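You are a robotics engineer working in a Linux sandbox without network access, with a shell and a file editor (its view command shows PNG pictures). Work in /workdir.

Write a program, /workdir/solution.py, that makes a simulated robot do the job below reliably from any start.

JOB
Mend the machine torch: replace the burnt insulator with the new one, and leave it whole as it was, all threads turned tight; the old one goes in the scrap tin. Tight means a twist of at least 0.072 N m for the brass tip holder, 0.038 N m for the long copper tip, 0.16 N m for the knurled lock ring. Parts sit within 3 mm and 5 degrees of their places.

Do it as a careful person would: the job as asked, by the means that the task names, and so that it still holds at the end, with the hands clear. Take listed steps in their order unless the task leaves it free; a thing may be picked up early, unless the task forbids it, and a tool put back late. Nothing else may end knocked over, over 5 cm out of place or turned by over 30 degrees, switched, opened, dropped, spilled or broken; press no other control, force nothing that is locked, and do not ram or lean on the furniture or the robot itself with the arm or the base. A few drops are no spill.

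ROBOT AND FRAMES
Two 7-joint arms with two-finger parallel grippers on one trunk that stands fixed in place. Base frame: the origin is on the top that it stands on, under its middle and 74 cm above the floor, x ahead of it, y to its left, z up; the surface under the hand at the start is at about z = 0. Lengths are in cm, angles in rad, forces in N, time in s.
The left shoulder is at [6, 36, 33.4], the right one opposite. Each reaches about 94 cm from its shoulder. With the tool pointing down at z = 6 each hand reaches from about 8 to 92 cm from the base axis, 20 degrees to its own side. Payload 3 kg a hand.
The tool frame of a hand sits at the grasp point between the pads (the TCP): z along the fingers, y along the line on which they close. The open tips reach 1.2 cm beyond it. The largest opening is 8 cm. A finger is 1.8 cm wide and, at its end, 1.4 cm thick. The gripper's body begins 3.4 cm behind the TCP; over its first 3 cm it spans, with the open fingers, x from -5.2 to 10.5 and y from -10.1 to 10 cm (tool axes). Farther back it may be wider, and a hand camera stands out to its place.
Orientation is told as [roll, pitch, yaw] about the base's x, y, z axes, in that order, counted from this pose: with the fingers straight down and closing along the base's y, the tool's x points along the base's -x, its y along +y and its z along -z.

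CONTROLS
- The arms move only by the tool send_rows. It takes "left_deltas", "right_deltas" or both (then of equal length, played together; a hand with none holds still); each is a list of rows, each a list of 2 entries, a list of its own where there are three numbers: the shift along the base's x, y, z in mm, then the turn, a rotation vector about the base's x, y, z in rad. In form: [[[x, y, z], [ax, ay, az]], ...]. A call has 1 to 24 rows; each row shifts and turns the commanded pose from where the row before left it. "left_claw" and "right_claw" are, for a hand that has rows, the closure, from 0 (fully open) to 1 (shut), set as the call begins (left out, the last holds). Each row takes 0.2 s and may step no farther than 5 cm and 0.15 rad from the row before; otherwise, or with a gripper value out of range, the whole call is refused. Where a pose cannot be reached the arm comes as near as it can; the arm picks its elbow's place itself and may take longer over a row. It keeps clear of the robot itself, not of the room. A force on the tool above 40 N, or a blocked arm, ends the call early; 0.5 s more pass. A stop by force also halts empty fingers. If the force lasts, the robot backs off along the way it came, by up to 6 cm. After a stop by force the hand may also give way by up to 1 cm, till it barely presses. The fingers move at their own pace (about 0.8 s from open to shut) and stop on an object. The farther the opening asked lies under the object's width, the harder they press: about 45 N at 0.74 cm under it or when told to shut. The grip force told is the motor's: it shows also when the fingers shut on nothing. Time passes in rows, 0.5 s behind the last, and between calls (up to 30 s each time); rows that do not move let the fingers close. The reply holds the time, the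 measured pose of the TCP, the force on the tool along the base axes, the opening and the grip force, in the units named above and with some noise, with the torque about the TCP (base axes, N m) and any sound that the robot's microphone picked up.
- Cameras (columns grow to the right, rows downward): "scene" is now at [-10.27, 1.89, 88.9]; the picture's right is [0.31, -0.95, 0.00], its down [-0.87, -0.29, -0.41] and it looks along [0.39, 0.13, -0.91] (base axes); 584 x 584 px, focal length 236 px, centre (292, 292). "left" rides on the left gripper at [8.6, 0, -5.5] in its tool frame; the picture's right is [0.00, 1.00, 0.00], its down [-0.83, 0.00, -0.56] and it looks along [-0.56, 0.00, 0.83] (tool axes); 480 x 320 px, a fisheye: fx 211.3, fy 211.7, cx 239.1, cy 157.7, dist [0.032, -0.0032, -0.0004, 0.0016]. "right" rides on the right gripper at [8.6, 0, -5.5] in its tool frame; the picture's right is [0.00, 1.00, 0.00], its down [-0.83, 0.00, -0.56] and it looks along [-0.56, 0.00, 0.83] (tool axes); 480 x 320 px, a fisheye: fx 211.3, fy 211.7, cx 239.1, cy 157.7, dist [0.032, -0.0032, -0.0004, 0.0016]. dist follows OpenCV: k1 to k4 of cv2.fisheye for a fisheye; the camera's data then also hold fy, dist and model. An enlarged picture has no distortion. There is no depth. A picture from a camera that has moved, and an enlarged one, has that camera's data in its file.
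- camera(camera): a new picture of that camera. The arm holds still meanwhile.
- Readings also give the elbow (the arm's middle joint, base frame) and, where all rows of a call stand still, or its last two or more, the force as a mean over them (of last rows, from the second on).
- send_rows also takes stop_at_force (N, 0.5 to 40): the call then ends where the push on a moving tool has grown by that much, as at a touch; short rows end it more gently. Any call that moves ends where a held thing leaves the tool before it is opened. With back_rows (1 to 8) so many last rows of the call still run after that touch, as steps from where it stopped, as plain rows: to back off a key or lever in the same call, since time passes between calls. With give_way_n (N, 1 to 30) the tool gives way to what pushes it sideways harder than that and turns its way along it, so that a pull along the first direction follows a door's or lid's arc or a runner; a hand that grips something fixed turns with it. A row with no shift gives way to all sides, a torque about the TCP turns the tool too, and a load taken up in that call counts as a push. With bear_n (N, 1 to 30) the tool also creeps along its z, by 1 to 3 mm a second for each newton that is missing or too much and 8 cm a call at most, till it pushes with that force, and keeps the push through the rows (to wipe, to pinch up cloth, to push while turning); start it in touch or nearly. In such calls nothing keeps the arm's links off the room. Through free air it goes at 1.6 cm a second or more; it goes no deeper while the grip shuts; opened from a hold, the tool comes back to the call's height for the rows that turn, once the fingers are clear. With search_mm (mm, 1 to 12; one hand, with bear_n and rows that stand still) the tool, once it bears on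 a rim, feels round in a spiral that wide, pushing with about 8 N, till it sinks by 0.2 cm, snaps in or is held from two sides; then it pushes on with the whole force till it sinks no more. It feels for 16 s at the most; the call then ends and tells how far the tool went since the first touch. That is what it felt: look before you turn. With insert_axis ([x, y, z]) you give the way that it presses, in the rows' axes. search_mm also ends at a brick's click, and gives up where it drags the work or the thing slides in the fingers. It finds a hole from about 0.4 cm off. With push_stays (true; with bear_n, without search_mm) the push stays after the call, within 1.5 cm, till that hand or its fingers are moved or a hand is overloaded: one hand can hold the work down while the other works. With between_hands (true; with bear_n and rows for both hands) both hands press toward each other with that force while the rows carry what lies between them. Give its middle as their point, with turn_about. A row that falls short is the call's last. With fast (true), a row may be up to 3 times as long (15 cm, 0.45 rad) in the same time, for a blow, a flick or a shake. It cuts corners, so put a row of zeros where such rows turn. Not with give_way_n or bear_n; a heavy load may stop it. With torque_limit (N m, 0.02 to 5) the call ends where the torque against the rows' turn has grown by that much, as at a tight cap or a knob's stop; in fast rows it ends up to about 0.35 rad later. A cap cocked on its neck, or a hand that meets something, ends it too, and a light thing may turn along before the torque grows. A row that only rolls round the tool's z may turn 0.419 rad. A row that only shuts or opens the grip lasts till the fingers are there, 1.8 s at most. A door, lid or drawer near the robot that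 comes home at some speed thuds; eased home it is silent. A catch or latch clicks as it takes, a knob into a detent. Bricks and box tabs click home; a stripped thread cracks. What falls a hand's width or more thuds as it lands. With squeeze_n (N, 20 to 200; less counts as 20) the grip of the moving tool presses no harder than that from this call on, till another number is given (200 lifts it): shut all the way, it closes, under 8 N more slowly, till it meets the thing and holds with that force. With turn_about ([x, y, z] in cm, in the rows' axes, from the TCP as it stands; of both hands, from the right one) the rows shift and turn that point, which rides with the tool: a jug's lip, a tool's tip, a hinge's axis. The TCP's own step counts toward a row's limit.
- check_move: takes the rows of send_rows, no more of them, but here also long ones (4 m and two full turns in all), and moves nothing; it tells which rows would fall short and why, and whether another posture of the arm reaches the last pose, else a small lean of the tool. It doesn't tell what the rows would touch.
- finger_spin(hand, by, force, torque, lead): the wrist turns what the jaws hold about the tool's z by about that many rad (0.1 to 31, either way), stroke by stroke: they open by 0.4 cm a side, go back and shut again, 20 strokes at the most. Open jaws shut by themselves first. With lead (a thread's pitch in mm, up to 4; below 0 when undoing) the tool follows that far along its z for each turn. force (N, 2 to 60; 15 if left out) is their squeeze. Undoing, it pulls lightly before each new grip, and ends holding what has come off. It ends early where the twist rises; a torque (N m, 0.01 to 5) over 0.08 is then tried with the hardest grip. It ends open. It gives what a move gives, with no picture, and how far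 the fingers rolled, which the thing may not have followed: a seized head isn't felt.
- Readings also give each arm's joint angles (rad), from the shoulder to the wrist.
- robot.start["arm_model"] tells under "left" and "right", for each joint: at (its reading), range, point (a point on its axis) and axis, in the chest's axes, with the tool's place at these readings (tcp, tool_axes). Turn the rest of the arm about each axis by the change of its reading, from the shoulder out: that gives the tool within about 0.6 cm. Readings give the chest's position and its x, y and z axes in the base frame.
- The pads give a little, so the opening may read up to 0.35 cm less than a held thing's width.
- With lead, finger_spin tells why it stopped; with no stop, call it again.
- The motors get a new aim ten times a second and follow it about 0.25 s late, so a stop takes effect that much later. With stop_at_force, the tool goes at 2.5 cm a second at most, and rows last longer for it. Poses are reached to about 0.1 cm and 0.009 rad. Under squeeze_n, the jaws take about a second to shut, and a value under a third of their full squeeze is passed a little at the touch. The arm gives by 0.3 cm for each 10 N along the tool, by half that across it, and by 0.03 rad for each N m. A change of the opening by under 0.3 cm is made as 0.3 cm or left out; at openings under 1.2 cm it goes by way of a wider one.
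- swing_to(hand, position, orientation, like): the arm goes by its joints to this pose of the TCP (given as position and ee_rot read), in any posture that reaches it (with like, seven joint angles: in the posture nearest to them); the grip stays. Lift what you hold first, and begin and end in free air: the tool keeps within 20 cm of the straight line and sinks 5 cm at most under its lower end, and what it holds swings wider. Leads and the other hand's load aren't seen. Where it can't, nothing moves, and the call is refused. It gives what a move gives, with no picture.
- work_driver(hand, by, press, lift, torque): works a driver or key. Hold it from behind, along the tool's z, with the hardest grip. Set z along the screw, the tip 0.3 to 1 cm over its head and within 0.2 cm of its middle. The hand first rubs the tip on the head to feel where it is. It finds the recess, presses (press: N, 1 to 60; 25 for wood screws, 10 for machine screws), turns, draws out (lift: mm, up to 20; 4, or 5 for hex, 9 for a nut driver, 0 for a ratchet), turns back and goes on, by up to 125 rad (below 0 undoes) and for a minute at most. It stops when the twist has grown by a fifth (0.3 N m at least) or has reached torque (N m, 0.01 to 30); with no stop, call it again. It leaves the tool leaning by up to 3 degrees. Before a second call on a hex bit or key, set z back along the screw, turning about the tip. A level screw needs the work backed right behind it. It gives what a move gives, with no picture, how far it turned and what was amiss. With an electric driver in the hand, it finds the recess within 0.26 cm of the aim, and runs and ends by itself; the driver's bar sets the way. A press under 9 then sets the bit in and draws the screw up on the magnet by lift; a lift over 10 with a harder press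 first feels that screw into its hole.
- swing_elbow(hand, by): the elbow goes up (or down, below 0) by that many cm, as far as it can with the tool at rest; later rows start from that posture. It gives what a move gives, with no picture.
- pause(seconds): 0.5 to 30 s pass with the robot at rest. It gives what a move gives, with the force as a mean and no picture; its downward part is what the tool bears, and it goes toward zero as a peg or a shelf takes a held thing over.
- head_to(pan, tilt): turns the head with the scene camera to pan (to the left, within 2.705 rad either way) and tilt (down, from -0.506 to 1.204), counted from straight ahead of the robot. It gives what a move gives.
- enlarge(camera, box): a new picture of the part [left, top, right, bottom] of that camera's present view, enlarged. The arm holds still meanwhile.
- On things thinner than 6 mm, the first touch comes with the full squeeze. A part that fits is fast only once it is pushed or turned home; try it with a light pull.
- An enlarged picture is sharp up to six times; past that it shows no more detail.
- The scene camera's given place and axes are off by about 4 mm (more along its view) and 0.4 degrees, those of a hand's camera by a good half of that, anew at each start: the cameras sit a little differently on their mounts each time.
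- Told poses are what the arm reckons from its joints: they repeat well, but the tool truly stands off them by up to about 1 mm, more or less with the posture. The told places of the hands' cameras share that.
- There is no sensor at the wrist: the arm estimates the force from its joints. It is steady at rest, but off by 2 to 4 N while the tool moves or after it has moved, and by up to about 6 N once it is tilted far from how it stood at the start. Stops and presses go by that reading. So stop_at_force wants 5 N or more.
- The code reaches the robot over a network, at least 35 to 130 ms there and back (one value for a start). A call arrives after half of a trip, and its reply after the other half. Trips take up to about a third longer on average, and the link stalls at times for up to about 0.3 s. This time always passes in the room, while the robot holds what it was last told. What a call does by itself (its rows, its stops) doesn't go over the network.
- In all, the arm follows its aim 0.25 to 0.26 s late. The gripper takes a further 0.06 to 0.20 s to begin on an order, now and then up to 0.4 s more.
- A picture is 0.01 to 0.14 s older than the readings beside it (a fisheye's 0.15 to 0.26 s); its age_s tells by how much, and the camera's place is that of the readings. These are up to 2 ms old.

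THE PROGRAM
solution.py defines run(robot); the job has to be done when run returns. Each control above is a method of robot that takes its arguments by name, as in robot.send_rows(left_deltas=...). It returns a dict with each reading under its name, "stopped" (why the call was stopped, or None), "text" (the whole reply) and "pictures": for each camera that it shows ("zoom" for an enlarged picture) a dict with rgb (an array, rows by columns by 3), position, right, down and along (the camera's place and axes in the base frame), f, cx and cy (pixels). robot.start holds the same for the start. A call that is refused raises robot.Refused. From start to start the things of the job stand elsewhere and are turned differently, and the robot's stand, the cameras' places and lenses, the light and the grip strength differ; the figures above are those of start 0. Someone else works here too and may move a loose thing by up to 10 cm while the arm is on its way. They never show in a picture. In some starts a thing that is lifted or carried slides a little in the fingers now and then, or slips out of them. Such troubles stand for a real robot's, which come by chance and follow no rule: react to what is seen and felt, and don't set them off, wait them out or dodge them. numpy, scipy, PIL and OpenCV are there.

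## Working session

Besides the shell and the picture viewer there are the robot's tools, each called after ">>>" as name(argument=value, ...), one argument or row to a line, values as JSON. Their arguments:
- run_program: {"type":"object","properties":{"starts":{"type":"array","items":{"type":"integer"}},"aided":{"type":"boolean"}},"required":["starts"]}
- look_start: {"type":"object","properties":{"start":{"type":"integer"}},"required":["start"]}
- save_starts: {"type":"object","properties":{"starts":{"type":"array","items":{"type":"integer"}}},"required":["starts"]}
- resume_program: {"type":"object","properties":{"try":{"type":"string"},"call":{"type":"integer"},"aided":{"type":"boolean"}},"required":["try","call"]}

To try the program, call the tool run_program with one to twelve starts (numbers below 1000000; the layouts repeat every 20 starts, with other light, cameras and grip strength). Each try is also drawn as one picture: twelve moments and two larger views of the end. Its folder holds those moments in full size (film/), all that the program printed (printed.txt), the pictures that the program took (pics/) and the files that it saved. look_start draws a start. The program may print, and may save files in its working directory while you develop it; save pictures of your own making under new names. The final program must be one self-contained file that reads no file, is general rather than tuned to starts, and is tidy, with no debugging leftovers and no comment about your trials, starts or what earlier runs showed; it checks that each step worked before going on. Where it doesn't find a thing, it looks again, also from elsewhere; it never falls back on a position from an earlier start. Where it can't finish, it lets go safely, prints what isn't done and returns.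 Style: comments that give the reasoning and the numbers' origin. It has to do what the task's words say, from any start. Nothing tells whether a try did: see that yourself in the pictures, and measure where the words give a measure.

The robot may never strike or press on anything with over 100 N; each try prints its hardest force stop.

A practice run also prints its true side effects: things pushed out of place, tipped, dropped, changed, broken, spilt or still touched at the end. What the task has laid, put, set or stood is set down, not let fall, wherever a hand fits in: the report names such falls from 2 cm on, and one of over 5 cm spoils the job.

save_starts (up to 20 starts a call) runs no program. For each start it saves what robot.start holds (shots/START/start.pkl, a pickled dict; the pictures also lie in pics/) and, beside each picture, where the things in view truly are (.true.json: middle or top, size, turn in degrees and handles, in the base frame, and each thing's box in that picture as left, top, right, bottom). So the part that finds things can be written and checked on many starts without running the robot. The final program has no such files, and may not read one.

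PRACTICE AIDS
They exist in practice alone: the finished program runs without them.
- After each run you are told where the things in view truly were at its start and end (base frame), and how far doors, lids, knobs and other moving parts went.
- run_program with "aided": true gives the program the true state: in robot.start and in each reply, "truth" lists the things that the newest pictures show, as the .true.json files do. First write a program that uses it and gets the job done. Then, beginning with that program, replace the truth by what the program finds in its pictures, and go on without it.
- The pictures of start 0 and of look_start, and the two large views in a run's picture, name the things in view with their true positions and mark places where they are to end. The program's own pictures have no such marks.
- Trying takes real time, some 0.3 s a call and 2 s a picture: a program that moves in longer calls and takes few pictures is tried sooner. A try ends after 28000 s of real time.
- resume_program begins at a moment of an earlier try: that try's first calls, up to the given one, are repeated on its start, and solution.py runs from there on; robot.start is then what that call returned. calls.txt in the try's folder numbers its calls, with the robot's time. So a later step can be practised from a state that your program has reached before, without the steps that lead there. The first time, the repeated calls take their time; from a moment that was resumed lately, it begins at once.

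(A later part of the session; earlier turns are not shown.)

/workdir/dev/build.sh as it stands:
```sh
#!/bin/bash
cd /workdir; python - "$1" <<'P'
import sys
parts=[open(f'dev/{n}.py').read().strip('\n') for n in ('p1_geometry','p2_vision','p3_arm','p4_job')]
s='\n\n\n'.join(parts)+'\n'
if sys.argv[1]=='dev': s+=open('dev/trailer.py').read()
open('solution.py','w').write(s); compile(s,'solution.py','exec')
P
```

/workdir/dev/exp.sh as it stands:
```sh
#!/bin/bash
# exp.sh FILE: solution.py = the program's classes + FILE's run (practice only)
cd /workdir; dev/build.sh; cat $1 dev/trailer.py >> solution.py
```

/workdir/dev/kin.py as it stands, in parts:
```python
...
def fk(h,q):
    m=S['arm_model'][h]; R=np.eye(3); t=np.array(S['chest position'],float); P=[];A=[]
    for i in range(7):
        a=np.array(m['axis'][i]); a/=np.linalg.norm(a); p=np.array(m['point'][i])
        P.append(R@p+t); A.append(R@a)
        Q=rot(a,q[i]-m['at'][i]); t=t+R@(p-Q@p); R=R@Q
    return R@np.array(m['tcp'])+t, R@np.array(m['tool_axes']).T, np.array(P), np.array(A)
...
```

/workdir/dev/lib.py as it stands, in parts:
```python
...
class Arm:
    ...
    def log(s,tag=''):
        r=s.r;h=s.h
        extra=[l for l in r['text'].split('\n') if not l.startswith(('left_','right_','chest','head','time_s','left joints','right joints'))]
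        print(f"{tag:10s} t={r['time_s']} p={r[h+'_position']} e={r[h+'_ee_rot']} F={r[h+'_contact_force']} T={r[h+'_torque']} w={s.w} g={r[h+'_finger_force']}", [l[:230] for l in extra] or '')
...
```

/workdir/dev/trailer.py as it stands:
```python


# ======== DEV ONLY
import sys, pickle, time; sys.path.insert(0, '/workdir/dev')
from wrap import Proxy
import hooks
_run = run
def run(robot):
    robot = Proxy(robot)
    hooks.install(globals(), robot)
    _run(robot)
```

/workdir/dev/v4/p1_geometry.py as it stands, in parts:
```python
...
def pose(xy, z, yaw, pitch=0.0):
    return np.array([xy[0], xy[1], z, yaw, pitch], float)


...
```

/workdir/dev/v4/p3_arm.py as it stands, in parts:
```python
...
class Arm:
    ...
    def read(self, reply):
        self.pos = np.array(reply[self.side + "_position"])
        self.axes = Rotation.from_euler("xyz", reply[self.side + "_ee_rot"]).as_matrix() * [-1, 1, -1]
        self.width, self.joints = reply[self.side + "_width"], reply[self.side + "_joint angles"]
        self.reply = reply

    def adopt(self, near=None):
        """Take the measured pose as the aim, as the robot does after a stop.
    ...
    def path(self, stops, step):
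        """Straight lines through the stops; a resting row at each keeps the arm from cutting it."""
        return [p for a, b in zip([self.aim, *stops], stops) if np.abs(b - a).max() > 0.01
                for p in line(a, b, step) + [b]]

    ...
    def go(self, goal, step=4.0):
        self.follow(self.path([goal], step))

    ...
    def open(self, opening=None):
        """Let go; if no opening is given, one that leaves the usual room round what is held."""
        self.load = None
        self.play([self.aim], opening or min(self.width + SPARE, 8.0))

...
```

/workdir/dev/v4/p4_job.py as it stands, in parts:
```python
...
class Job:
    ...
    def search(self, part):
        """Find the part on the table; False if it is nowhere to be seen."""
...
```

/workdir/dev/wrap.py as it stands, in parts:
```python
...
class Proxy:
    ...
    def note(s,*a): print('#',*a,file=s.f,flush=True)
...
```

```bash
cd /workdir; sed -E 's/ F\[[^]]*\] T\[[^]]*\]//; s/ w[0-9.]* g[0-9.]*//; s/ e\[[^,]*,[^,]*,/ [/' runs/031_start4/log.txt | cut -c1-150
```

```text
1 send_r l t1.4 p[53.97,41.95,37.99] [-0.002] E[7,36,66] Q[-0.1,-0.2,0.0,2.2,0.0,1.2,-0.1]   
2 send_r r t2.5 p[48.41,-6.53,34.44] [-0.002] E[10,-33,66] Q[0.5,-0.1,0.1,2.2,0.0,1.1,0.6]   
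3 send_r r t3.5 p[41.42,-5.25,34.94] [-0.002] E[5,-35,66] Q[0.5,-0.3,0.2,2.3,0.0,1.1,0.7]   
4 send_r r t4.7 p[34.46,-3.94,35.29] [-0.002] E[1,-37,66] Q[0.6,-0.4,0.2,2.4,0.1,1.1,0.8]   
5 send_r r t5.7 p[27.47,-2.64,35.79] [-0.002] E[-3,-39,65] Q[0.6,-0.5,0.3,2.5,0.2,1.1,0.9]   
6 send_r r t6.7 p[23.99,-2.06,36.02] [0.0] E[-4,-40,64] Q[0.7,-0.6,0.4,2.5,0.2,1.2,0.9]   
# A
7 send_r r t7.7 p[24.04,6.08,35.93] [-0.002] E[1,-35,66] Q[0.6,-0.3,0.5,2.3,0.2,1.1,1.0]   
8 send_r r t8.9 p[24.01,14.03,35.98] [0.0] E[7,-30,66] Q[0.6,-0.1,0.6,2.1,0.0,1.1,1.2]   
# B
9 send_r r t9.8 p[24.03,12.96,36.04] [0.281] E[6,-31,66] Q[0.6,-0.1,0.5,2.1,0.1,1.1,0.9]   
10 send_r r t10.8 p[23.96,11.86,35.98] [0.553] E[5,-31,66] Q[0.7,-0.2,0.5,2.1,0.1,1.1,0.6]   
11 send_r r t11.9 p[24.01,10.76,35.96] [0.832] E[5,-32,66] Q[0.7,-0.2,0.5,2.2,0.1,1.1,0.3]   
12 send_r r t12.9 p[23.96,9.71,35.94] [1.105] E[4,-33,66] Q[0.7,-0.2,0.5,2.2,0.1,1.1,0.0]   
13 send_r r t13.9 p[24.06,8.64,36.01] [1.387] E[4,-34,66] Q[0.7,-0.2,0.4,2.2,0.1,1.1,-0.3]   
14 send_r r t14.9 p[24.01,7.54,35.99] [1.665] E[3,-34,66] Q[0.8,-0.3,0.4,2.3,0.1,1.1,-0.6]   
15 send_r r t15.9 p[24.02,6.44,36.01] [1.939] E[3,-36,66] Q[0.8,-0.3,0.3,2.3,0.1,1.1,-0.9]   
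16 send_r r t16.9 p[24.0,5.38,35.99] [2.219] E[2,-36,66] Q[0.8,-0.3,0.3,2.3,0.1,1.1,-1.1]   
17 send_r r t17.9 p[24.01,4.26,35.97] [2.492] E[2,-37,66] Q[0.9,-0.4,0.3,2.4,0.1,1.1,-1.4]   
18 send_r r t18.9 p[23.97,3.21,36.04] [2.771] E[2,-38,66] Q[0.9,-0.4,0.2,2.4,0.1,1.1,-1.7]   
19 send_r r t19.9 p[23.97,2.16,35.95] [3.046] E[2,-40,66] Q[1.0,-0.4,0.1,2.4,0.1,1.1,-2.0]   
20 send_r r t20.9 p[24.02,1.08,36.02] [-2.958] E[2,-41,65] Q[1.0,-0.4,0.1,2.4,0.0,1.1,-2.2]   
21 send_r r t21.9 p[23.98,0.02,36.02] [-2.677] E[3,-42,65] Q[1.1,-0.5,0.0,2.5,0.0,1.1,-2.5]   
# C
22 send_r r t22.9 p[26.13,-2.98,36.09] [-2.949] E[1,-43,65] Q[1.0,-0.5,0.0,2.5,0.0,1.1,-2.3]   
23 send_r r t24.0 p[28.29,-5.82,36.29] [3.072] E[0,-44,65] Q[0.9,-0.6,0.0,2.5,0.0,1.2,-2.1]   
24 send_r r t25.0 p[30.46,-8.77,36.42] [2.81] E[-1,-44,64] Q[0.8,-0.6,0.0,2.6,0.0,1.2,-2.0]   
25 send_r r t26.0 p[32.6,-11.66,36.63] [2.55] E[-3,-44,64] Q[0.7,-0.6,0.0,2.6,0.0,1.2,-1.8]   
26 send_r r t27.0 p[34.74,-14.62,36.78] [2.288] E[-3,-43,64] Q[0.6,-0.6,-0.0,2.6,-0.0,1.2,-1.6]   
27 send_r r t28.0 p[36.97,-17.56,36.89] [2.028] E[-4,-42,64] Q[0.6,-0.6,-0.0,2.6,-0.0,1.2,-1.5]   
28 send_r r t29.0 p[38.01,-18.99,37.0] [1.904] E[-4,-42,64] Q[0.5,-0.6,-0.0,2.6,-0.0,1.2,-1.4]   
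# D
29 swing_ r t29.9 p[38.0,-18.98,36.99] [1.896] E[-4,-42,64] Q[0.5,-0.6,-0.0,2.6,-0.0,1.2,-1.4] by=-0.5  
# [-3.8, -41.8, 64.0]
30 swing_ r t30.8 p[38.0,-18.98,36.99] [1.896] E[-4,-42,64] Q[0.5,-0.6,-0.0,2.6,-0.0,1.2,-1.4] by=-0.5  
# [-3.8, -41.8, 64.0]
31 swing_ r t31.7 p[38.0,-18.98,36.99] [1.896] E[-4,-42,64] Q[0.5,-0.6,-0.0,2.6,-0.0,1.2,-1.4] by=-0.5  
# [-3.8, -41.8, 64.0]
32 swing_ r t32.6 p[38.0,-18.98,36.99] [1.896] E[-4,-42,64] Q[0.5,-0.6,-0.0,2.6,-0.0,1.2,-1.4] by=-0.5  
# [-3.8, -41.8, 64.0]
33 swing_ r t33.5 p[38.0,-18.98,36.99] [1.896] E[-4,-42,64] Q[0.5,-0.6,-0.0,2.6,-0.0,1.2,-1.4] by=-0.5  
# [-3.8, -41.8, 64.0]
34 swing_ r t34.4 p[38.0,-18.98,36.99] [1.896] E[-4,-42,64] Q[0.5,-0.6,-0.0,2.6,-0.0,1.2,-1.4] by=-0.5  
# [-3.8, -41.8, 64.0]
35 swing_ r t35.3 p[38.0,-18.98,36.99] [1.896] E[-4,-42,64] Q[0.5,-0.6,-0.0,2.6,-0.0,1.2,-1.4] by=-0.5  
# [-3.8, -41.8, 64.0]
36 swing_ r t36.2 p[38.0,-18.98,36.99] [1.896] E[-4,-42,64] Q[0.5,-0.6,-0.0,2.6,-0.0,1.2,-1.4] by=-0.5  
# [-3.8, -41.8, 64.0]
37 swing_ r t37.1 p[38.0,-18.98,36.99] [1.896] E[-4,-42,64] Q[0.5,-0.6,-0.0,2.6,-0.0,1.2,-1.4] by=-0.5  
# [-3.8, -41.8, 64.0]
38 swing_ r t38.0 p[38.0,-18.98,36.99] [1.896] E[-4,-42,64] Q[0.5,-0.6,-0.0,2.6,-0.0,1.2,-1.4] by=-0.5  
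# [-3.8, -41.8, 64.0]
39 swing_ r t39.1 p[38.0,-18.98,36.99] [1.896] E[-4,-42,64] Q[0.5,-0.6,-0.0,2.6,-0.0,1.2,-1.4] by=-0.5  
# [-3.8, -41.8, 64.0]
40 swing_ r t40.0 p[38.0,-18.98,36.99] [1.896] E[-4,-42,64] Q[0.5,-0.6,-0.0,2.6,-0.0,1.2,-1.4] by=-0.5  
# [-3.8, -41.8, 64.0]
41 swing_ r t40.9 p[38.0,-18.98,36.99] [1.896] E[-4,-42,64] Q[0.5,-0.6,-0.0,2.6,-0.0,1.2,-1.4] by=-0.5  
# [-3.8, -41.8, 64.0]
42 swing_ r t41.8 p[38.0,-18.98,36.99] [1.896] E[-4,-42,64] Q[0.5,-0.6,-0.0,2.6,-0.0,1.2,-1.4] by=-0.5  
# [-3.8, -41.8, 64.0]
43 swing_ r t42.7 p[38.0,-18.98,36.99] [1.896] E[-4,-42,64] Q[0.5,-0.6,-0.0,2.6,-0.0,1.2,-1.4] by=20 right hand out of reach, approached as far as the
44 send_r r t43.7 p[35.98,-16.53,36.79] [1.62] E[-5,-41,64] Q[0.5,-0.6,0.1,2.6,0.0,1.2,-1.1]   
45 send_r r t44.7 p[34.01,-14.15,36.73] [1.354] E[-6,-40,63] Q[0.5,-0.6,0.2,2.6,0.1,1.2,-0.8]   
46 send_r r t45.7 p[32.06,-11.71,36.55] [1.084] E[-7,-39,63] Q[0.4,-0.7,0.3,2.6,0.2,1.2,-0.5]   
47 send_r r t46.8 p[30.02,-9.28,36.4] [0.813] E[-8,-39,63] Q[0.4,-0.7,0.4,2.6,0.2,1.2,-0.2]   
48 send_r r t47.8 p[28.04,-6.86,36.32] [0.539] E[-8,-38,63] Q[0.4,-0.7,0.5,2.5,0.3,1.2,0.1]   
49 send_r r t48.8 p[25.97,-4.43,36.14] [0.274] E[-9,-37,62] Q[0.3,-0.7,0.6,2.5,0.4,1.2,0.4]   
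50 send_r r t49.8 p[24.0,-2.02,36.04] [-0.002] E[-10,-35,62] Q[0.3,-0.7,0.7,2.5,0.4,1.3,0.7]   
# E
51 swing_ r t50.7 p[24.0,-2.02,36.02] [0.002] E[-10,-35,62] Q[0.3,-0.7,0.7,2.5,0.4,1.3,0.7] by=-0.5  
# [-10.09, -35.29, 61.8]
52 swing_ r t51.6 p[24.0,-2.02,36.03] [0.002] E[-10,-35,62] Q[0.3,-0.7,0.7,2.5,0.4,1.3,0.7] by=-0.5  
# [-10.09, -35.29, 61.8]
53 swing_ r t52.5 p[24.0,-2.02,36.03] [0.002] E[-10,-35,62] Q[0.3,-0.7,0.7,2.5,0.4,1.3,0.7] by=-0.5  
# [-10.09, -35.29, 61.8]
54 swing_ r t53.4 p[24.0,-2.02,36.03] [0.003] E[-10,-35,62] Q[0.3,-0.7,0.7,2.5,0.4,1.3,0.7] by=-0.5  
# [-10.09, -35.29, 61.8]
55 swing_ r t54.3 p[24.0,-2.02,36.03] [0.002] E[-10,-35,62] Q[0.3,-0.7,0.7,2.5,0.4,1.3,0.7] by=-0.5  
# [-10.09, -35.29, 61.8]
56 swing_ r t55.2 p[24.0,-2.02,36.03] [0.002] E[-10,-35,62] Q[0.3,-0.7,0.7,2.5,0.4,1.3,0.7] by=-0.5  
# [-10.09, -35.29, 61.8]
57 swing_ r t56.1 p[24.0,-2.02,36.03] [0.002] E[-10,-35,62] Q[0.3,-0.7,0.7,2.5,0.4,1.3,0.7] by=-0.5  
# [-10.09, -35.29, 61.8]
58 swing_ r t57.0 p[24.0,-2.02,36.03] [0.003] E[-10,-35,62] Q[0.3,-0.7,0.7,2.5,0.4,1.3,0.7] by=-0.5  
# [-10.09, -35.29, 61.8]
59 swing_ r t57.9 p[24.0,-2.02,36.03] [0.002] E[-10,-35,62] Q[0.3,-0.7,0.7,2.5,0.4,1.3,0.7] by=-0.5  
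# [-10.09, -35.29, 61.8]
60 swing_ r t58.8 p[24.0,-2.02,36.03] [0.002] E[-10,-35,62] Q[0.3,-0.7,0.7,2.5,0.4,1.3,0.7] by=-0.5  
# [-10.09, -35.29, 61.8]
61 swing_ r t59.7 p[24.0,-2.02,36.03] [0.002] E[-10,-35,62] Q[0.3,-0.7,0.7,2.5,0.4,1.3,0.7] by=-0.5  
# [-10.09, -35.29, 61.8]
62 swing_ r t60.6 p[24.0,-2.02,36.03] [0.002] E[-10,-35,62] Q[0.3,-0.7,0.7,2.5,0.4,1.3,0.7] by=-0.5  
# [-10.09, -35.29, 61.8]
63 swing_ r t61.5 p[24.0,-2.02,36.03] [0.002] E[-10,-35,62] Q[0.3,-0.7,0.7,2.5,0.4,1.3,0.7] by=-0.5  
# [-10.09, -35.29, 61.8]
64 swing_ r t62.5 p[24.0,-2.02,36.03] [0.003] E[-10,-35,62] Q[0.3,-0.7,0.7,2.5,0.4,1.3,0.7] by=-0.5  
# [-10.09, -35.29, 61.8]
65 swing_ r t63.9 p[24.01,-2.02,36.03] [0.003] E[-3,-41,64] Q[0.7,-0.6,0.3,2.5,0.2,1.2,0.9] by=20 right hand out of reach, approached as far as the ar
66 send_r r t64.9 p[28.61,-8.17,36.27] [0.004] E[-4,-42,64] Q[0.7,-0.6,0.2,2.6,0.1,1.2,0.8]   
67 send_r r t65.9 p[33.17,-14.34,36.62] [0.004] E[-5,-43,63] Q[0.6,-0.7,0.1,2.6,0.1,1.2,0.6]   
68 send_r r t66.9 p[37.84,-20.55,36.91] [0.004] E[-4,-43,64] Q[0.5,-0.6,-0.1,2.6,-0.0,1.2,0.5]   
69 send_r r t67.9 p[42.43,-26.62,37.23] [0.004] E[-2,-42,64] Q[0.5,-0.6,-0.2,2.5,-0.1,1.2,0.3]   
70 send_r r t68.9 p[47.06,-32.83,37.52] [0.004] E[0,-41,65] Q[0.4,-0.5,-0.3,2.4,-0.1,1.2,0.2]   
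71 send_r r t69.9 p[51.7,-38.95,37.77] [0.004] E[4,-40,66] Q[0.4,-0.3,-0.4,2.3,-0.1,1.2,0.0]   
72 send_r r t70.9 p[53.99,-41.97,37.9] [0.004] E[7,-40,66] Q[0.4,-0.2,-0.4,2.2,-0.1,1.2,-0.0]   
# F
```

```bash
cd /workdir && cat > /tmp/ikp.py <<'P'
import sys,re; sys.path.insert(0,'/workdir/dev')
from kin import fk,np,S,Rot
G={}; exec(open('/workdir/dev/p1_geometry.py').read(),G)
def step(h,q,p,R,W,lam=1e-6,it=3):
    for _ in range(it):
        x,X,P,A=fk(h,q); e=np.r_[(p-x)/100,Rot.from_matrix(R@X.T).as_rotvec()]
        J=np.vstack([np.cross(A,x-P).T/100,A.T]); Wq=W(q)
        q=q+Wq*(J.T@np.linalg.solve((J*Wq)@J.T+lam*np.eye(6),e))
    return q
def sim(h,q,poses,W):
    out=[]
    for p in poses:
        q=step(h,q,p[:3],G['tool_axes'](*p[3:]),W); out.append(q)
    return out
if __name__=='__main__':
    L=[l for l in open('/workdir/runs/031_start4/log.txt') if ' send_r r ' in l][:27]
    D=[]
    for l in L:
        g=lambda k:np.array(re.search(' '+k+r'\[([^]]*)\]',l)[1].split(','),float)
        D.append((np.r_[g('p'),g('e')[2],0],g('E'),g('Q')))
    y=np.unwrap([d[0][3] for d in D])
    for d,v in zip(D,y): d[0][3]=v
    q=D[0][2].copy(); q=step('right',q,D[0][0][:3],G['tool_axes'](*D[0][0][3:]),lambda q:np.ones(7))
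    for a,b in zip(D,D[1:]):
        q=sim('right',q,G['line'](a[0],b[0],1,0.05),lambda q:np.ones(7))[-1]
        print(b[0].round(1),'E',fk('right',q)[2][3].round(),b[1],'Q',q.round(1)[[0,1,2,4,6]],b[2][[0,1,2,4,6]])
P
python /tmp/ikp.py
```

```text
[41.4 -5.2 34.9 -0.   0. ] E [  5. -35.  66.] [  5. -35.  66.] Q [ 0.6 -0.3  0.2  0.   0.7] [ 0.5 -0.3  0.2  0.   0.7]
[34.5 -3.9 35.3 -0.   0. ] E [  1. -37.  66.] [  1. -37.  66.] Q [ 0.6 -0.4  0.2  0.1  0.8] [ 0.6 -0.4  0.2  0.1  0.8]
[27.5 -2.6 35.8 -0.   0. ] E [ -2. -39.  65.] [ -3. -39.  65.] Q [ 0.7 -0.5  0.3  0.2  0.9] [ 0.6 -0.5  0.3  0.2  0.9]
[24.  -2.1 36.   0.   0. ] E [ -3. -41.  64.] [ -4. -40.  64.] Q [ 0.7 -0.6  0.3  0.2  0.9] [ 0.7 -0.6  0.4  0.2  0.9]
[24.   6.1 35.9 -0.   0. ] E [  2. -35.  66.] [  1. -35.  66.] Q [ 0.7 -0.3  0.4  0.1  1. ] [ 0.6 -0.3  0.5  0.2  1. ]
[24. 14. 36.  0.  0.] E [  7. -30.  65.] [  7. -30.  66.] Q [ 0.7 -0.1  0.5  0.   1.2] [ 0.6 -0.1  0.6  0.   1.2]
[24.  13.  36.   0.3  0. ] E [  6. -31.  66.] [  6. -31.  66.] Q [ 0.7 -0.1  0.5  0.1  0.9] [ 0.6 -0.1  0.5  0.1  0.9]
[24.  11.9 36.   0.6  0. ] E [  6. -31.  66.] [  5. -31.  66.] Q [ 0.7 -0.1  0.5  0.1  0.6] [ 0.7 -0.2  0.5  0.1  0.6]
[24.  10.8 36.   0.8  0. ] E [  5. -32.  66.] [  5. -32.  66.] Q [ 0.7 -0.2  0.4  0.1  0.3] [ 0.7 -0.2  0.5  0.1  0.3]
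[24.   9.7 35.9  1.1  0. ] E [  4. -33.  66.] [  4. -33.  66.] Q [ 0.8 -0.2  0.4  0.1  0. ] [ 0.7 -0.2  0.5  0.1  0. ]
[24.1  8.6 36.   1.4  0. ] E [  4. -34.  66.] [  4. -34.  66.] Q [ 0.8 -0.2  0.4  0.1 -0.3] [ 0.7 -0.2  0.4  0.1 -0.3]
[24.   7.5 36.   1.7  0. ] E [  4. -35.  66.] [  3. -34.  66.] Q [ 0.8 -0.3  0.3  0.1 -0.6] [ 0.8 -0.3  0.4  0.1 -0.6]
[24.   6.4 36.   1.9  0. ] E [  3. -36.  66.] [  3. -36.  66.] Q [ 0.9 -0.3  0.3  0.1 -0.8] [ 0.8 -0.3  0.3  0.1 -0.9]
[24.   5.4 36.   2.2  0. ] E [  3. -37.  66.] [  2. -36.  66.] Q [ 0.9 -0.3  0.3  0.1 -1.1] [ 0.8 -0.3  0.3  0.1 -1.1]
[24.   4.3 36.   2.5  0. ] E [  3. -38.  66.] [  2. -37.  66.] Q [ 0.9 -0.4  0.2  0.1 -1.4] [ 0.9 -0.4  0.3  0.1 -1.4]
[24.   3.2 36.   2.8  0. ] E [  3. -39.  66.] [  2. -38.  66.] Q [ 1.  -0.4  0.2  0.1 -1.7] [ 0.9 -0.4  0.2  0.1 -1.7]
[24.   2.2 36.   3.   0. ] E [  3. -40.  66.] [  2. -40.  66.] Q [ 1.  -0.4  0.1  0.  -2. ] [ 1.  -0.4  0.1  0.1 -2. ]
[24.   1.1 36.   3.3  0. ] E [  3. -41.  66.] [  2. -41.  65.] Q [ 1.  -0.4  0.1  0.  -2.2] [ 1.  -0.4  0.1  0.  -2.2]
[24.   0.  36.   3.6  0. ] E [  3. -42.  65.] [  3. -42.  65.] Q [ 1.1 -0.5  0.   0.  -2.5] [ 1.1 -0.5  0.   0.  -2.5]
[26.1 -3.  36.1  3.3  0. ] E [  1. -43.  65.] [  1. -43.  65.] Q [ 1.  -0.5  0.   0.  -2.3] [ 1.  -0.5  0.   0.  -2.3]
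[28.3 -5.8 36.3  3.1  0. ] E [  0. -44.  65.] [  0. -44.  65.] Q [ 0.9 -0.6  0.   0.  -2.1] [ 0.9 -0.6  0.   0.  -2.1]
[30.5 -8.8 36.4  2.8  0. ] E [ -1. -44.  64.] [ -1. -44.  64.] Q [ 0.8 -0.6 -0.  -0.  -2. ] [ 0.8 -0.6  0.   0.  -2. ]
[ 32.6 -11.7  36.6   2.6   0. ] E [ -2. -44.  64.] [ -3. -44.  64.] Q [ 0.8 -0.6 -0.  -0.  -1.8] [ 0.7 -0.6  0.   0.  -1.8]
[ 34.7 -14.6  36.8   2.3   0. ] E [ -3. -43.  64.] [ -3. -43.  64.] Q [ 0.7 -0.6 -0.  -0.  -1.6] [ 0.6 -0.6 -0.  -0.  -1.6]
[ 37.  -17.6  36.9   2.    0. ] E [ -4. -42.  64.] [ -4. -42.  64.] Q [ 0.6 -0.6 -0.  -0.  -1.5] [ 0.6 -0.6 -0.  -0.  -1.5]
[ 38.  -19.   37.    1.9   0. ] E [ -4. -42.  64.] [ -4. -42.  64.] Q [ 0.5 -0.6 -0.  -0.  -1.4] [ 0.5 -0.6 -0.  -0.  -1.4]
```

```bash
cd /workdir; cp /tmp/ikp.py dev/ikp.py; cat > /tmp/e1.py <<'P'

def run(robot):
    job=Job(robot); l,r=job.arms
    l.go(pose([54,42],38,0))
    for goal,q3 in ((pose([38,-19],37,1.9),-0.5),(pose([36,-9],38,0.7),-0.5),(pose([45,-30],30,0.3),-0.5),(pose([30,0],36,1.0),-0.5)):
        r.go(goal); q=r.joints
        r.read(robot.swing_elbow(hand='right',by=20)); r.adopt()
        # roll one way, level the elbow, roll back: leaves the elbow on the outward side
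        r.go(goal-[0,0,0,1.5,0]); r.read(robot.swing_elbow(hand='right',by=20)); r.adopt(); r.go(goal)
        for k in range(8):
            rep=robot.swing_elbow(hand='right',by=-1.2); robot.note(rep['right_elbow'],rep['right_joint angles'])
            if 'leant' in rep['text'] or 'blocked' in rep['text']: break
        r.read(robot.swing_elbow(hand='right',by=20)); r.adopt()
P
dev/exp.sh /tmp/e1.py
```

```text
(no output)
```

>>> run_program(
  starts=[4],
  aided=true,
)

```text
start 4: the program ran to its end; ended at 74 s after 46 calls; force stops 0; side effects: none; picture: runs/032_start4/film.png
truly, at the start (base frame, cm): new insulator middle [16.3, 5.0, 0.5], turned 64.0 degrees; long copper nozzle middle [32.0, 8.0, 9.8], turned -90.0 degrees; long copper tip middle [32.0, 8.0, 12.5], turned -90.0 degrees; knurled lock ring middle [32.0, 8.0, 5.4], turned -90.0 degrees; scrap tin top [26.5, 26.5, 0.4], turned -70.0 degrees; torch leaflet middle [55.2, 3.8, 13.3], turned -93.0 degrees; mug middle [66.0, 56.0, 4.8], turned 50.0 degrees; scrap tin middle [26.5, 26.5, 1.5], turned -70.0 degrees
truly, at the end (base frame, cm): new insulator middle [16.3, 5.0, 0.5], turned 64.0 degrees; long copper nozzle middle [32.0, 8.0, 9.8], turned -90.0 degrees; long copper tip middle [32.0, 8.0, 12.5], turned -90.0 degrees; knurled lock ring middle [32.0, 8.0, 5.4], turned -90.0 degrees; scrap tin top [26.5, 26.5, 0.4], turned -70.0 degrees; torch leaflet middle [55.2, 3.8, 13.3], turned -93.0 degrees; mug middle [66.0, 56.0, 4.8], turned 50.0 degrees; scrap tin middle [26.5, 26.5, 1.5], turned -70.0 degrees
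```

```bash
cd /workdir && sed -E 's/ F\[[^]]*\] T\[[^]]*\]//; s/ w[0-9.]* g[0-9.]*//; s/ e\[[^,]*,[^,]*,/ [/' runs/032_start4/log.txt | grep -v '^#' | cut -c1-220
```

```text
1 send_r l t1.4 p[53.98,42.0,38.01] [-0.002] E[7,36,66] Q[-0.1,-0.2,0.0,2.2,0.0,1.2,-0.1]   
2 send_r r t5.0 p[37.98,-19.03,37.02] [1.899] E[-3,-43,64] Q[0.6,-0.6,-0.1,2.6,-0.1,1.2,-1.4]   
3 swing_ r t5.9 p[37.99,-19.03,37.01] [1.897] E[-3,-43,64] Q[0.6,-0.6,-0.1,2.6,-0.1,1.2,-1.4] by=20 right hand out of reach, approached as far as the arm can: row 1 
4 send_r r t8.9 p[38.02,-18.98,37.04] [0.403] E[-6,-38,64] Q[0.3,-0.6,0.2,2.6,0.1,1.2,-0.0]   
5 swing_ r t9.8 p[38.02,-18.98,37.03] [0.405] E[-6,-38,64] Q[0.3,-0.6,0.2,2.6,0.1,1.2,-0.0] by=20 right hand out of reach, approached as far as the arm can: row 1 
6 send_r r t12.8 p[38.0,-19.0,36.9] [1.901] E[-3,-43,64] Q[0.6,-0.6,-0.1,2.6,-0.1,1.2,-1.4]   
7 swing_ r t14.1 p[38.03,-18.99,36.99] [1.899] E[0,-48,63] Q[0.9,-0.7,-0.3,2.5,-0.2,1.2,-1.2] by=-1.2  
8 swing_ r t16.0 p[38.02,-19.02,36.93] [1.897] E[1,-49,63] Q[0.9,-0.7,-0.4,2.5,-0.3,1.2,-1.2] by=-1.2 the right forearm leant on something, up to 60 N|hardest press of base, trunk or arm so far: 43 N|stops so far: 1|stop
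9 swing_ r t17.1 p[38.0,-19.03,36.92] [1.897] E[-1,-46,64] Q[0.8,-0.6,-0.2,2.6,-0.2,1.2,-1.3] by=20 right hand out of reach, approached as far as the arm can: row 1|hardest press of base, trunk or arm so far: 43 N|stops 
10 send_r r t19.7 p[36.06,-8.99,37.98] [0.7] E[-1,-39,65] Q[0.6,-0.5,0.1,2.4,0.1,1.2,-0.0]  hardest press of base, trunk or arm so far: 43 N|stops so far: 1 
11 swing_ r t20.6 p[36.05,-9.0,37.98] [0.702] E[0,-39,65] Q[0.6,-0.5,0.1,2.4,0.1,1.2,-0.0] by=20 right hand out of reach, approached as far as the arm can: row 1|hardest press of base, trunk or arm so far: 43 N|stops so 
12 send_r r t23.6 p[36.0,-8.96,38.03] [-0.806] E[-3,-36,65] Q[0.3,-0.5,0.4,2.4,0.2,1.2,1.4]  hardest press of base, trunk or arm so far: 43 N|stops so far: 1 
13 swing_ r t24.5 p[36.0,-8.96,38.01] [-0.804] E[-3,-36,65] Q[0.3,-0.5,0.4,2.4,0.2,1.2,1.4] by=20 right hand out of reach, approached as far as the arm can: row 1|hardest press of base, trunk or arm so far: 43 N|stops so
14 send_r r t27.5 p[36.02,-9.05,38.01] [0.705] E[0,-40,65] Q[0.6,-0.5,0.1,2.4,0.1,1.2,-0.0]  hardest press of base, trunk or arm so far: 43 N|stops so far: 1 
15 swing_ r t28.8 p[36.01,-9.04,38.01] [0.703] E[-4,-35,64] Q[0.3,-0.5,0.4,2.4,0.2,1.2,-0.2] by=-1.2 hardest press of base, trunk or arm so far: 43 N|stops so far: 1 
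16 swing_ r t29.9 p[36.0,-9.04,38.02] [0.703] E[-6,-32,64] Q[0.1,-0.6,0.6,2.4,0.3,1.2,-0.2] by=-1.2 hardest press of base, trunk or arm so far: 43 N|stops so far: 1 
17 swing_ r t31.0 p[36.01,-9.04,38.0] [0.703] E[-7,-30,63] Q[-0.0,-0.6,0.7,2.4,0.4,1.3,-0.3] by=-1.2 hardest press of base, trunk or arm so far: 43 N|stops so far: 1 
18 swing_ r t32.0 p[36.0,-9.03,38.01] [0.703] E[-8,-28,62] Q[-0.2,-0.7,0.7,2.4,0.5,1.3,-0.4] by=-1.2 hardest press of base, trunk or arm so far: 43 N|stops so far: 1 
19 swing_ r t33.0 p[36.01,-9.04,38.01] [0.703] E[-9,-26,61] Q[-0.3,-0.7,0.8,2.4,0.5,1.3,-0.4] by=-1.2 hardest press of base, trunk or arm so far: 43 N|stops so far: 1 
20 swing_ r t34.0 p[36.0,-9.04,38.0] [0.703] E[-10,-24,60] Q[-0.3,-0.8,0.8,2.4,0.6,1.4,-0.5] by=-1.2 hardest press of base, trunk or arm so far: 43 N|stops so far: 1 
21 swing_ r t35.0 p[36.0,-9.04,38.0] [0.703] E[-10,-23,59] Q[-0.4,-0.8,0.9,2.4,0.6,1.4,-0.5] by=-1.2 hardest press of base, trunk or arm so far: 43 N|stops so far: 1 
22 swing_ r t35.9 p[35.99,-9.04,38.0] [0.703] E[-10,-22,58] Q[-0.4,-0.9,0.9,2.4,0.6,1.4,-0.5] by=-1.2 hardest press of base, trunk or arm so far: 43 N|stops so far: 1 
23 swing_ r t37.6 p[35.97,-9.05,37.98] [0.703] E[-4,-35,64] Q[0.2,-0.5,0.4,2.4,0.2,1.2,-0.2] by=20 right hand out of reach, approached as far as the arm can: row 1|hardest press of base, trunk or arm so far: 43 N|stops s
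24 send_r r t39.8 p[45.02,-30.02,30.03] [0.3] E[0,-34,65] Q[-0.1,-0.4,0.2,2.6,0.1,1.0,-0.2]  hardest press of base, trunk or arm so far: 43 N|stops so far: 1 
25 swing_ r t40.7 p[45.01,-30.01,30.04] [0.3] E[0,-34,65] Q[-0.1,-0.4,0.2,2.6,0.1,1.0,-0.2] by=20 right hand out of reach, approached as far as the arm can: row 1|hardest press of base, trunk or arm so far: 43 N|stops so
26 send_r r t43.7 p[45.0,-29.99,30.03] [-1.204] E[0,-30,65] Q[-0.3,-0.5,0.4,2.6,0.2,1.0,1.2]  hardest press of base, trunk or arm so far: 43 N|stops so far: 1 
27 swing_ r t44.9 p[45.0,-30.0,30.02] [-1.202] E[0,-34,65] Q[-0.1,-0.4,0.2,2.6,0.1,1.0,1.3] by=20 right hand out of reach, approached as far as the arm can: row 1|hardest press of base, trunk or arm so far: 43 N|stops so
28 send_r r t47.9 p[45.0,-29.95,30.0] [0.302] E[0,-37,66] Q[0.2,-0.4,-0.0,2.6,-0.0,1.0,-0.1]  hardest press of base, trunk or arm so far: 43 N|stops so far: 1 
29 swing_ r t49.3 p[45.01,-29.95,30.0] [0.3] E[2,-44,65] Q[0.6,-0.5,-0.5,2.6,-0.2,1.0,0.1] by=-1.2 hardest press of base, trunk or arm so far: 43 N|stops so far: 1 
30 swing_ r t50.4 p[45.01,-29.95,30.0] [0.3] E[2,-47,64] Q[0.8,-0.5,-0.6,2.6,-0.4,1.0,0.1] by=-1.2 hardest press of base, trunk or arm so far: 43 N|stops so far: 1 
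31 swing_ r t52.4 p[45.02,-30.01,29.93] [0.3] E[3,-47,64] Q[0.8,-0.5,-0.7,2.6,-0.4,1.0,0.2] by=-1.2 the right forearm leant on something, up to 34 N|hardest press of base, trunk or arm so far: 43 N|stops so far: 2|stoppe
32 swing_ r t53.8 p[45.01,-29.99,29.93] [0.3] E[1,-40,65] Q[0.4,-0.4,-0.3,2.6,-0.1,1.0,-0.0] by=20 right hand out of reach, approached as far as the arm can: row 1|hardest press of base, trunk or arm so far: 43 N|stops s
33 send_r r t56.4 p[30.0,-0.02,35.99] [1.0] E[2,-38,66] Q[0.8,-0.4,0.2,2.4,0.1,1.1,-0.1]  hardest press of base, trunk or arm so far: 43 N|stops so far: 2 
34 swing_ r t57.3 p[30.0,-0.03,35.99] [0.998] E[2,-38,66] Q[0.8,-0.4,0.1,2.4,0.1,1.1,-0.1] by=20 right hand out of reach, approached as far as the arm can: row 1|hardest press of base, trunk or arm so far: 43 N|stops so 
35 send_r r t60.3 p[29.96,0.07,35.99] [-0.494] E[0,-36,66] Q[0.6,-0.4,0.4,2.4,0.2,1.1,1.3]  hardest press of base, trunk or arm so far: 43 N|stops so far: 2 
36 swing_ r t61.2 p[29.96,0.07,35.98] [-0.492] E[0,-36,66] Q[0.6,-0.4,0.4,2.4,0.2,1.1,1.3] by=20 right hand out of reach, approached as far as the arm can: row 1|hardest press of base, trunk or arm so far: 43 N|stops so 
37 send_r r t64.2 p[30.05,-0.07,36.05] [0.996] E[2,-38,66] Q[0.8,-0.4,0.2,2.4,0.1,1.1,-0.1]  hardest press of base, trunk or arm so far: 43 N|stops so far: 2 
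38 swing_ r t65.6 p[30.06,-0.07,36.05] [0.996] E[-2,-35,65] Q[0.4,-0.4,0.5,2.4,0.2,1.2,-0.2] by=-1.2 hardest press of base, trunk or arm so far: 43 N|stops so far: 2 
39 swing_ r t66.7 p[30.05,-0.08,36.06] [0.995] E[-4,-33,64] Q[0.2,-0.5,0.7,2.4,0.3,1.2,-0.3] by=-1.2 hardest press of base, trunk or arm so far: 43 N|stops so far: 2 
40 swing_ r t67.8 p[30.04,-0.07,36.04] [0.996] E[-6,-31,64] Q[0.1,-0.5,0.8,2.4,0.4,1.2,-0.3] by=-1.2 hardest press of base, trunk or arm so far: 43 N|stops so far: 2 
41 swing_ r t68.8 p[30.05,-0.08,36.06] [0.996] E[-7,-30,63] Q[0.0,-0.6,0.9,2.4,0.5,1.2,-0.4] by=-1.2 hardest press of base, trunk or arm so far: 43 N|stops so far: 2 
42 swing_ r t69.8 p[30.05,-0.07,36.05] [0.996] E[-9,-28,61] Q[-0.1,-0.7,0.9,2.4,0.5,1.3,-0.5] by=-1.2 hardest press of base, trunk or arm so far: 43 N|stops so far: 2 
43 swing_ r t70.8 p[30.05,-0.08,36.05] [0.996] E[-10,-27,60] Q[-0.2,-0.7,1.0,2.3,0.6,1.3,-0.5] by=-1.2 hardest press of base, trunk or arm so far: 43 N|stops so far: 2 
44 swing_ r t71.7 p[30.06,-0.08,36.05] [0.995] E[-10,-26,60] Q[-0.2,-0.7,1.0,2.3,0.6,1.3,-0.5] by=-1.2 hardest press of base, trunk or arm so far: 43 N|stops so far: 2 
45 swing_ r t72.7 p[30.04,-0.07,36.05] [0.997] E[-11,-24,59] Q[-0.2,-0.8,1.0,2.3,0.7,1.4,-0.6] by=-1.2 hardest press of base, trunk or arm so far: 43 N|stops so far: 2 
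46 swing_ r t74.4 p[30.06,-0.08,36.01] [0.993] E[-1,-35,65] Q[0.4,-0.4,0.5,2.4,0.2,1.1,-0.2] by=20 right hand out of reach, approached as far as the arm can: row 1|hardest press of base, trunk or arm so far: 43 N|stops s
```

```bash
cd /workdir; cat > /tmp/t2.py <<'P'
import sys; sys.path.insert(0,'/workdir/dev')
from ikp import *
P=G['pose']; one=lambda q:np.ones(7)
def run(h,q,stops,n=99):
    q=step(h,np.array(q,float),stops[0][:3],G['tool_axes'](*stops[0][3:]),one,it=8)
    ps=[p for a,b in zip(stops,stops[1:]) for p in G['line'](a,b,1,0.05)]
    Q=sim(h,q,ps,one); E=np.array([fk(h,q)[2][3] for q in Q])
    print(h,'end E',E[-1].round(),'Q',Q[-1].round(1),'ymin/max',E[:,1].min().round(),E[:,1].max().round())
run('right',[0.3,0.6,0.8,2.3,-0.9,0.6,-0.1],[P([22.1,11.87],7,1.913),P([22.1,11.87],11,1.913),P([39.81,-18.08],26,0.848)]); print('real E[12,-54,60] Q[-1.6,0.7,2.1,2.6,-0.7,1.1,0.2]')
run('right',[-1.6,0.7,2.1,2.6,-0.7,1.1,0.2],[P([39.81,-18.08],26,0.848),P([39.81,-18.08],39.5,0.848)]); print('real E[10,-56,59] Q[-1.7,0.8,2.4,2.4,-0.5,1.4,0.1]')
run('left',[-0.1,0.3,1.0,2.5,-0.6,0.5,-0.4],[P([31.9,-2],11.27,-1.759),P([31.9,-2],17.52,-1.759)]); print('real E[15,32,65] Q[-0.6,0.2,1.5,2.5,-0.3,0.6,-0.6]')
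run('left',[-0.6,0.2,1.5,2.5,-0.3,0.6,-0.6],[P([31.9,-2],17.52,-1.759),P([31.9,-2],39.52,-1.759)]); print('real E[17,44,63] Q[-1.1,0.5,2.2,2.2,-0.4,1.3,-0.4]')
P
python /tmp/t2.py
```

```text
right end E [ 11. -53.  61.] Q [-1.7  0.7  2.2  2.7 -0.7  1.   0.1] ymin/max -53.0 -24.0
real E[12,-54,60] Q[-1.6,0.7,2.1,2.6,-0.7,1.1,0.2]
right end E [ 11. -56.  59.] Q [-1.6  0.8  2.4  2.4 -0.6  1.4  0.2] ymin/max -56.0 -55.0
real E[10,-56,59] Q[-1.7,0.8,2.4,2.4,-0.5,1.4,0.1]
left end E [13. 30. 65.] Q [-0.5  0.1  1.5  2.5 -0.1  0.6 -0.7] ymin/max 30.0 31.0
real E[15,32,65] Q[-0.6,0.2,1.5,2.5,-0.3,0.6,-0.6]
left end E [17. 44. 63.] Q [-1.1  0.5  2.2  2.2 -0.4  1.3 -0.4] ymin/max 33.0 44.0
real E[17,44,63] Q[-1.1,0.5,2.2,2.2,-0.4,1.3,-0.4]
```

```bash
cd /workdir && cat > /tmp/t3.py <<'P'
import sys; sys.path.insert(0,'/workdir/dev')
from ikp import *
W=lambda q:np.array([1,1,1e-9,1,1,1,1.])
for z in (11,19,27,36):
    print('z',z,' rows: reach 31,34,38,44; cols heading 0.3..1.7')
    for r in (31,34,38,44):
        out=[]
        for a in np.arange(0.3,1.8,0.2):
            p=np.array([6+r*np.cos(a),-36+r*np.sin(a),z]); q=np.array([a,-0.2,0,2.5,0,1.0,0])
            q=step('right',q,p,G['tool_axes'](a,0),W,it=12); out.append(fk('right',q)[2][3][1])
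        print('  ',np.round(out),q.round(1))
P
python /tmp/t3.py
```

```text
z 11  rows: reach 31,34,38,44; cols heading 0.3..1.7
   [-35. -35. -34. -34. -33. -33. -33. -33.] [ 1.7 -0.2 -0.   3.  -0.   0.3 -0. ]
   [-34. -33. -33. -32. -31. -31. -31. -31.] [ 1.7 -0.1 -0.   2.9 -0.   0.3 -0. ]
   [-34. -32. -31. -29. -29. -28. -28. -28.] [ 1.7  0.  -0.   2.8 -0.   0.3 -0. ]
   [-32. -30. -28. -26. -25. -24. -24. -24.] [ 1.7  0.1 -0.   2.6 -0.   0.4 -0. ]
z 19  rows: reach 31,34,38,44; cols heading 0.3..1.7
   [-38. -40. -41. -42. -43. -43. -44. -44.] [ 1.7 -0.5 -0.   3.  -0.   0.7 -0. ]
   [-37. -38. -39. -39. -40. -40. -40. -40.] [ 1.7 -0.4 -0.   2.9 -0.   0.6 -0. ]
   [-36. -36. -36. -36. -36. -36. -36. -36.] [ 1.7 -0.3 -0.   2.8 -0.   0.6 -0. ]
   [-34. -33. -32. -32. -31. -31. -30. -30.] [ 1.7 -0.1 -0.   2.6 -0.   0.6 -0. ]
z 27  rows: reach 31,34,38,44; cols heading 0.3..1.7
   [-40. -43. -45. -47. -48. -49. -50. -50.] [ 1.7 -0.7 -0.   2.9 -0.   1.  -0. ]
   [-39. -41. -43. -44. -45. -46. -46. -46.] [ 1.7 -0.6 -0.   2.8 -0.   0.9 -0. ]
   [-38. -39. -40. -41. -41. -42. -42. -42.] [ 1.7 -0.4 -0.   2.7 -0.   0.9 -0. ]
   [-36. -36. -36. -36. -36. -36. -36. -36.] [ 1.7 -0.2 -0.   2.5 -0.   0.9 -0. ]
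z 36  rows: reach 31,34,38,44; cols heading 0.3..1.7
   [-41. -44. -47. -49. -51. -52. -53. -53.] [ 1.7 -0.8 -0.   2.7 -0.   1.2 -0. ]
   [-40. -42. -45. -47. -48. -49. -50. -49.] [ 1.7 -0.7 -0.   2.6 -0.   1.2 -0. ]
   [-39. -40. -42. -43. -44. -45. -45. -45.] [ 1.7 -0.5 -0.   2.5 -0.   1.2 -0. ]
   [-37. -37. -38. -38. -39. -39. -39. -39.] [ 1.7 -0.3 -0.   2.4 -0.   1.1 -0. ]
```

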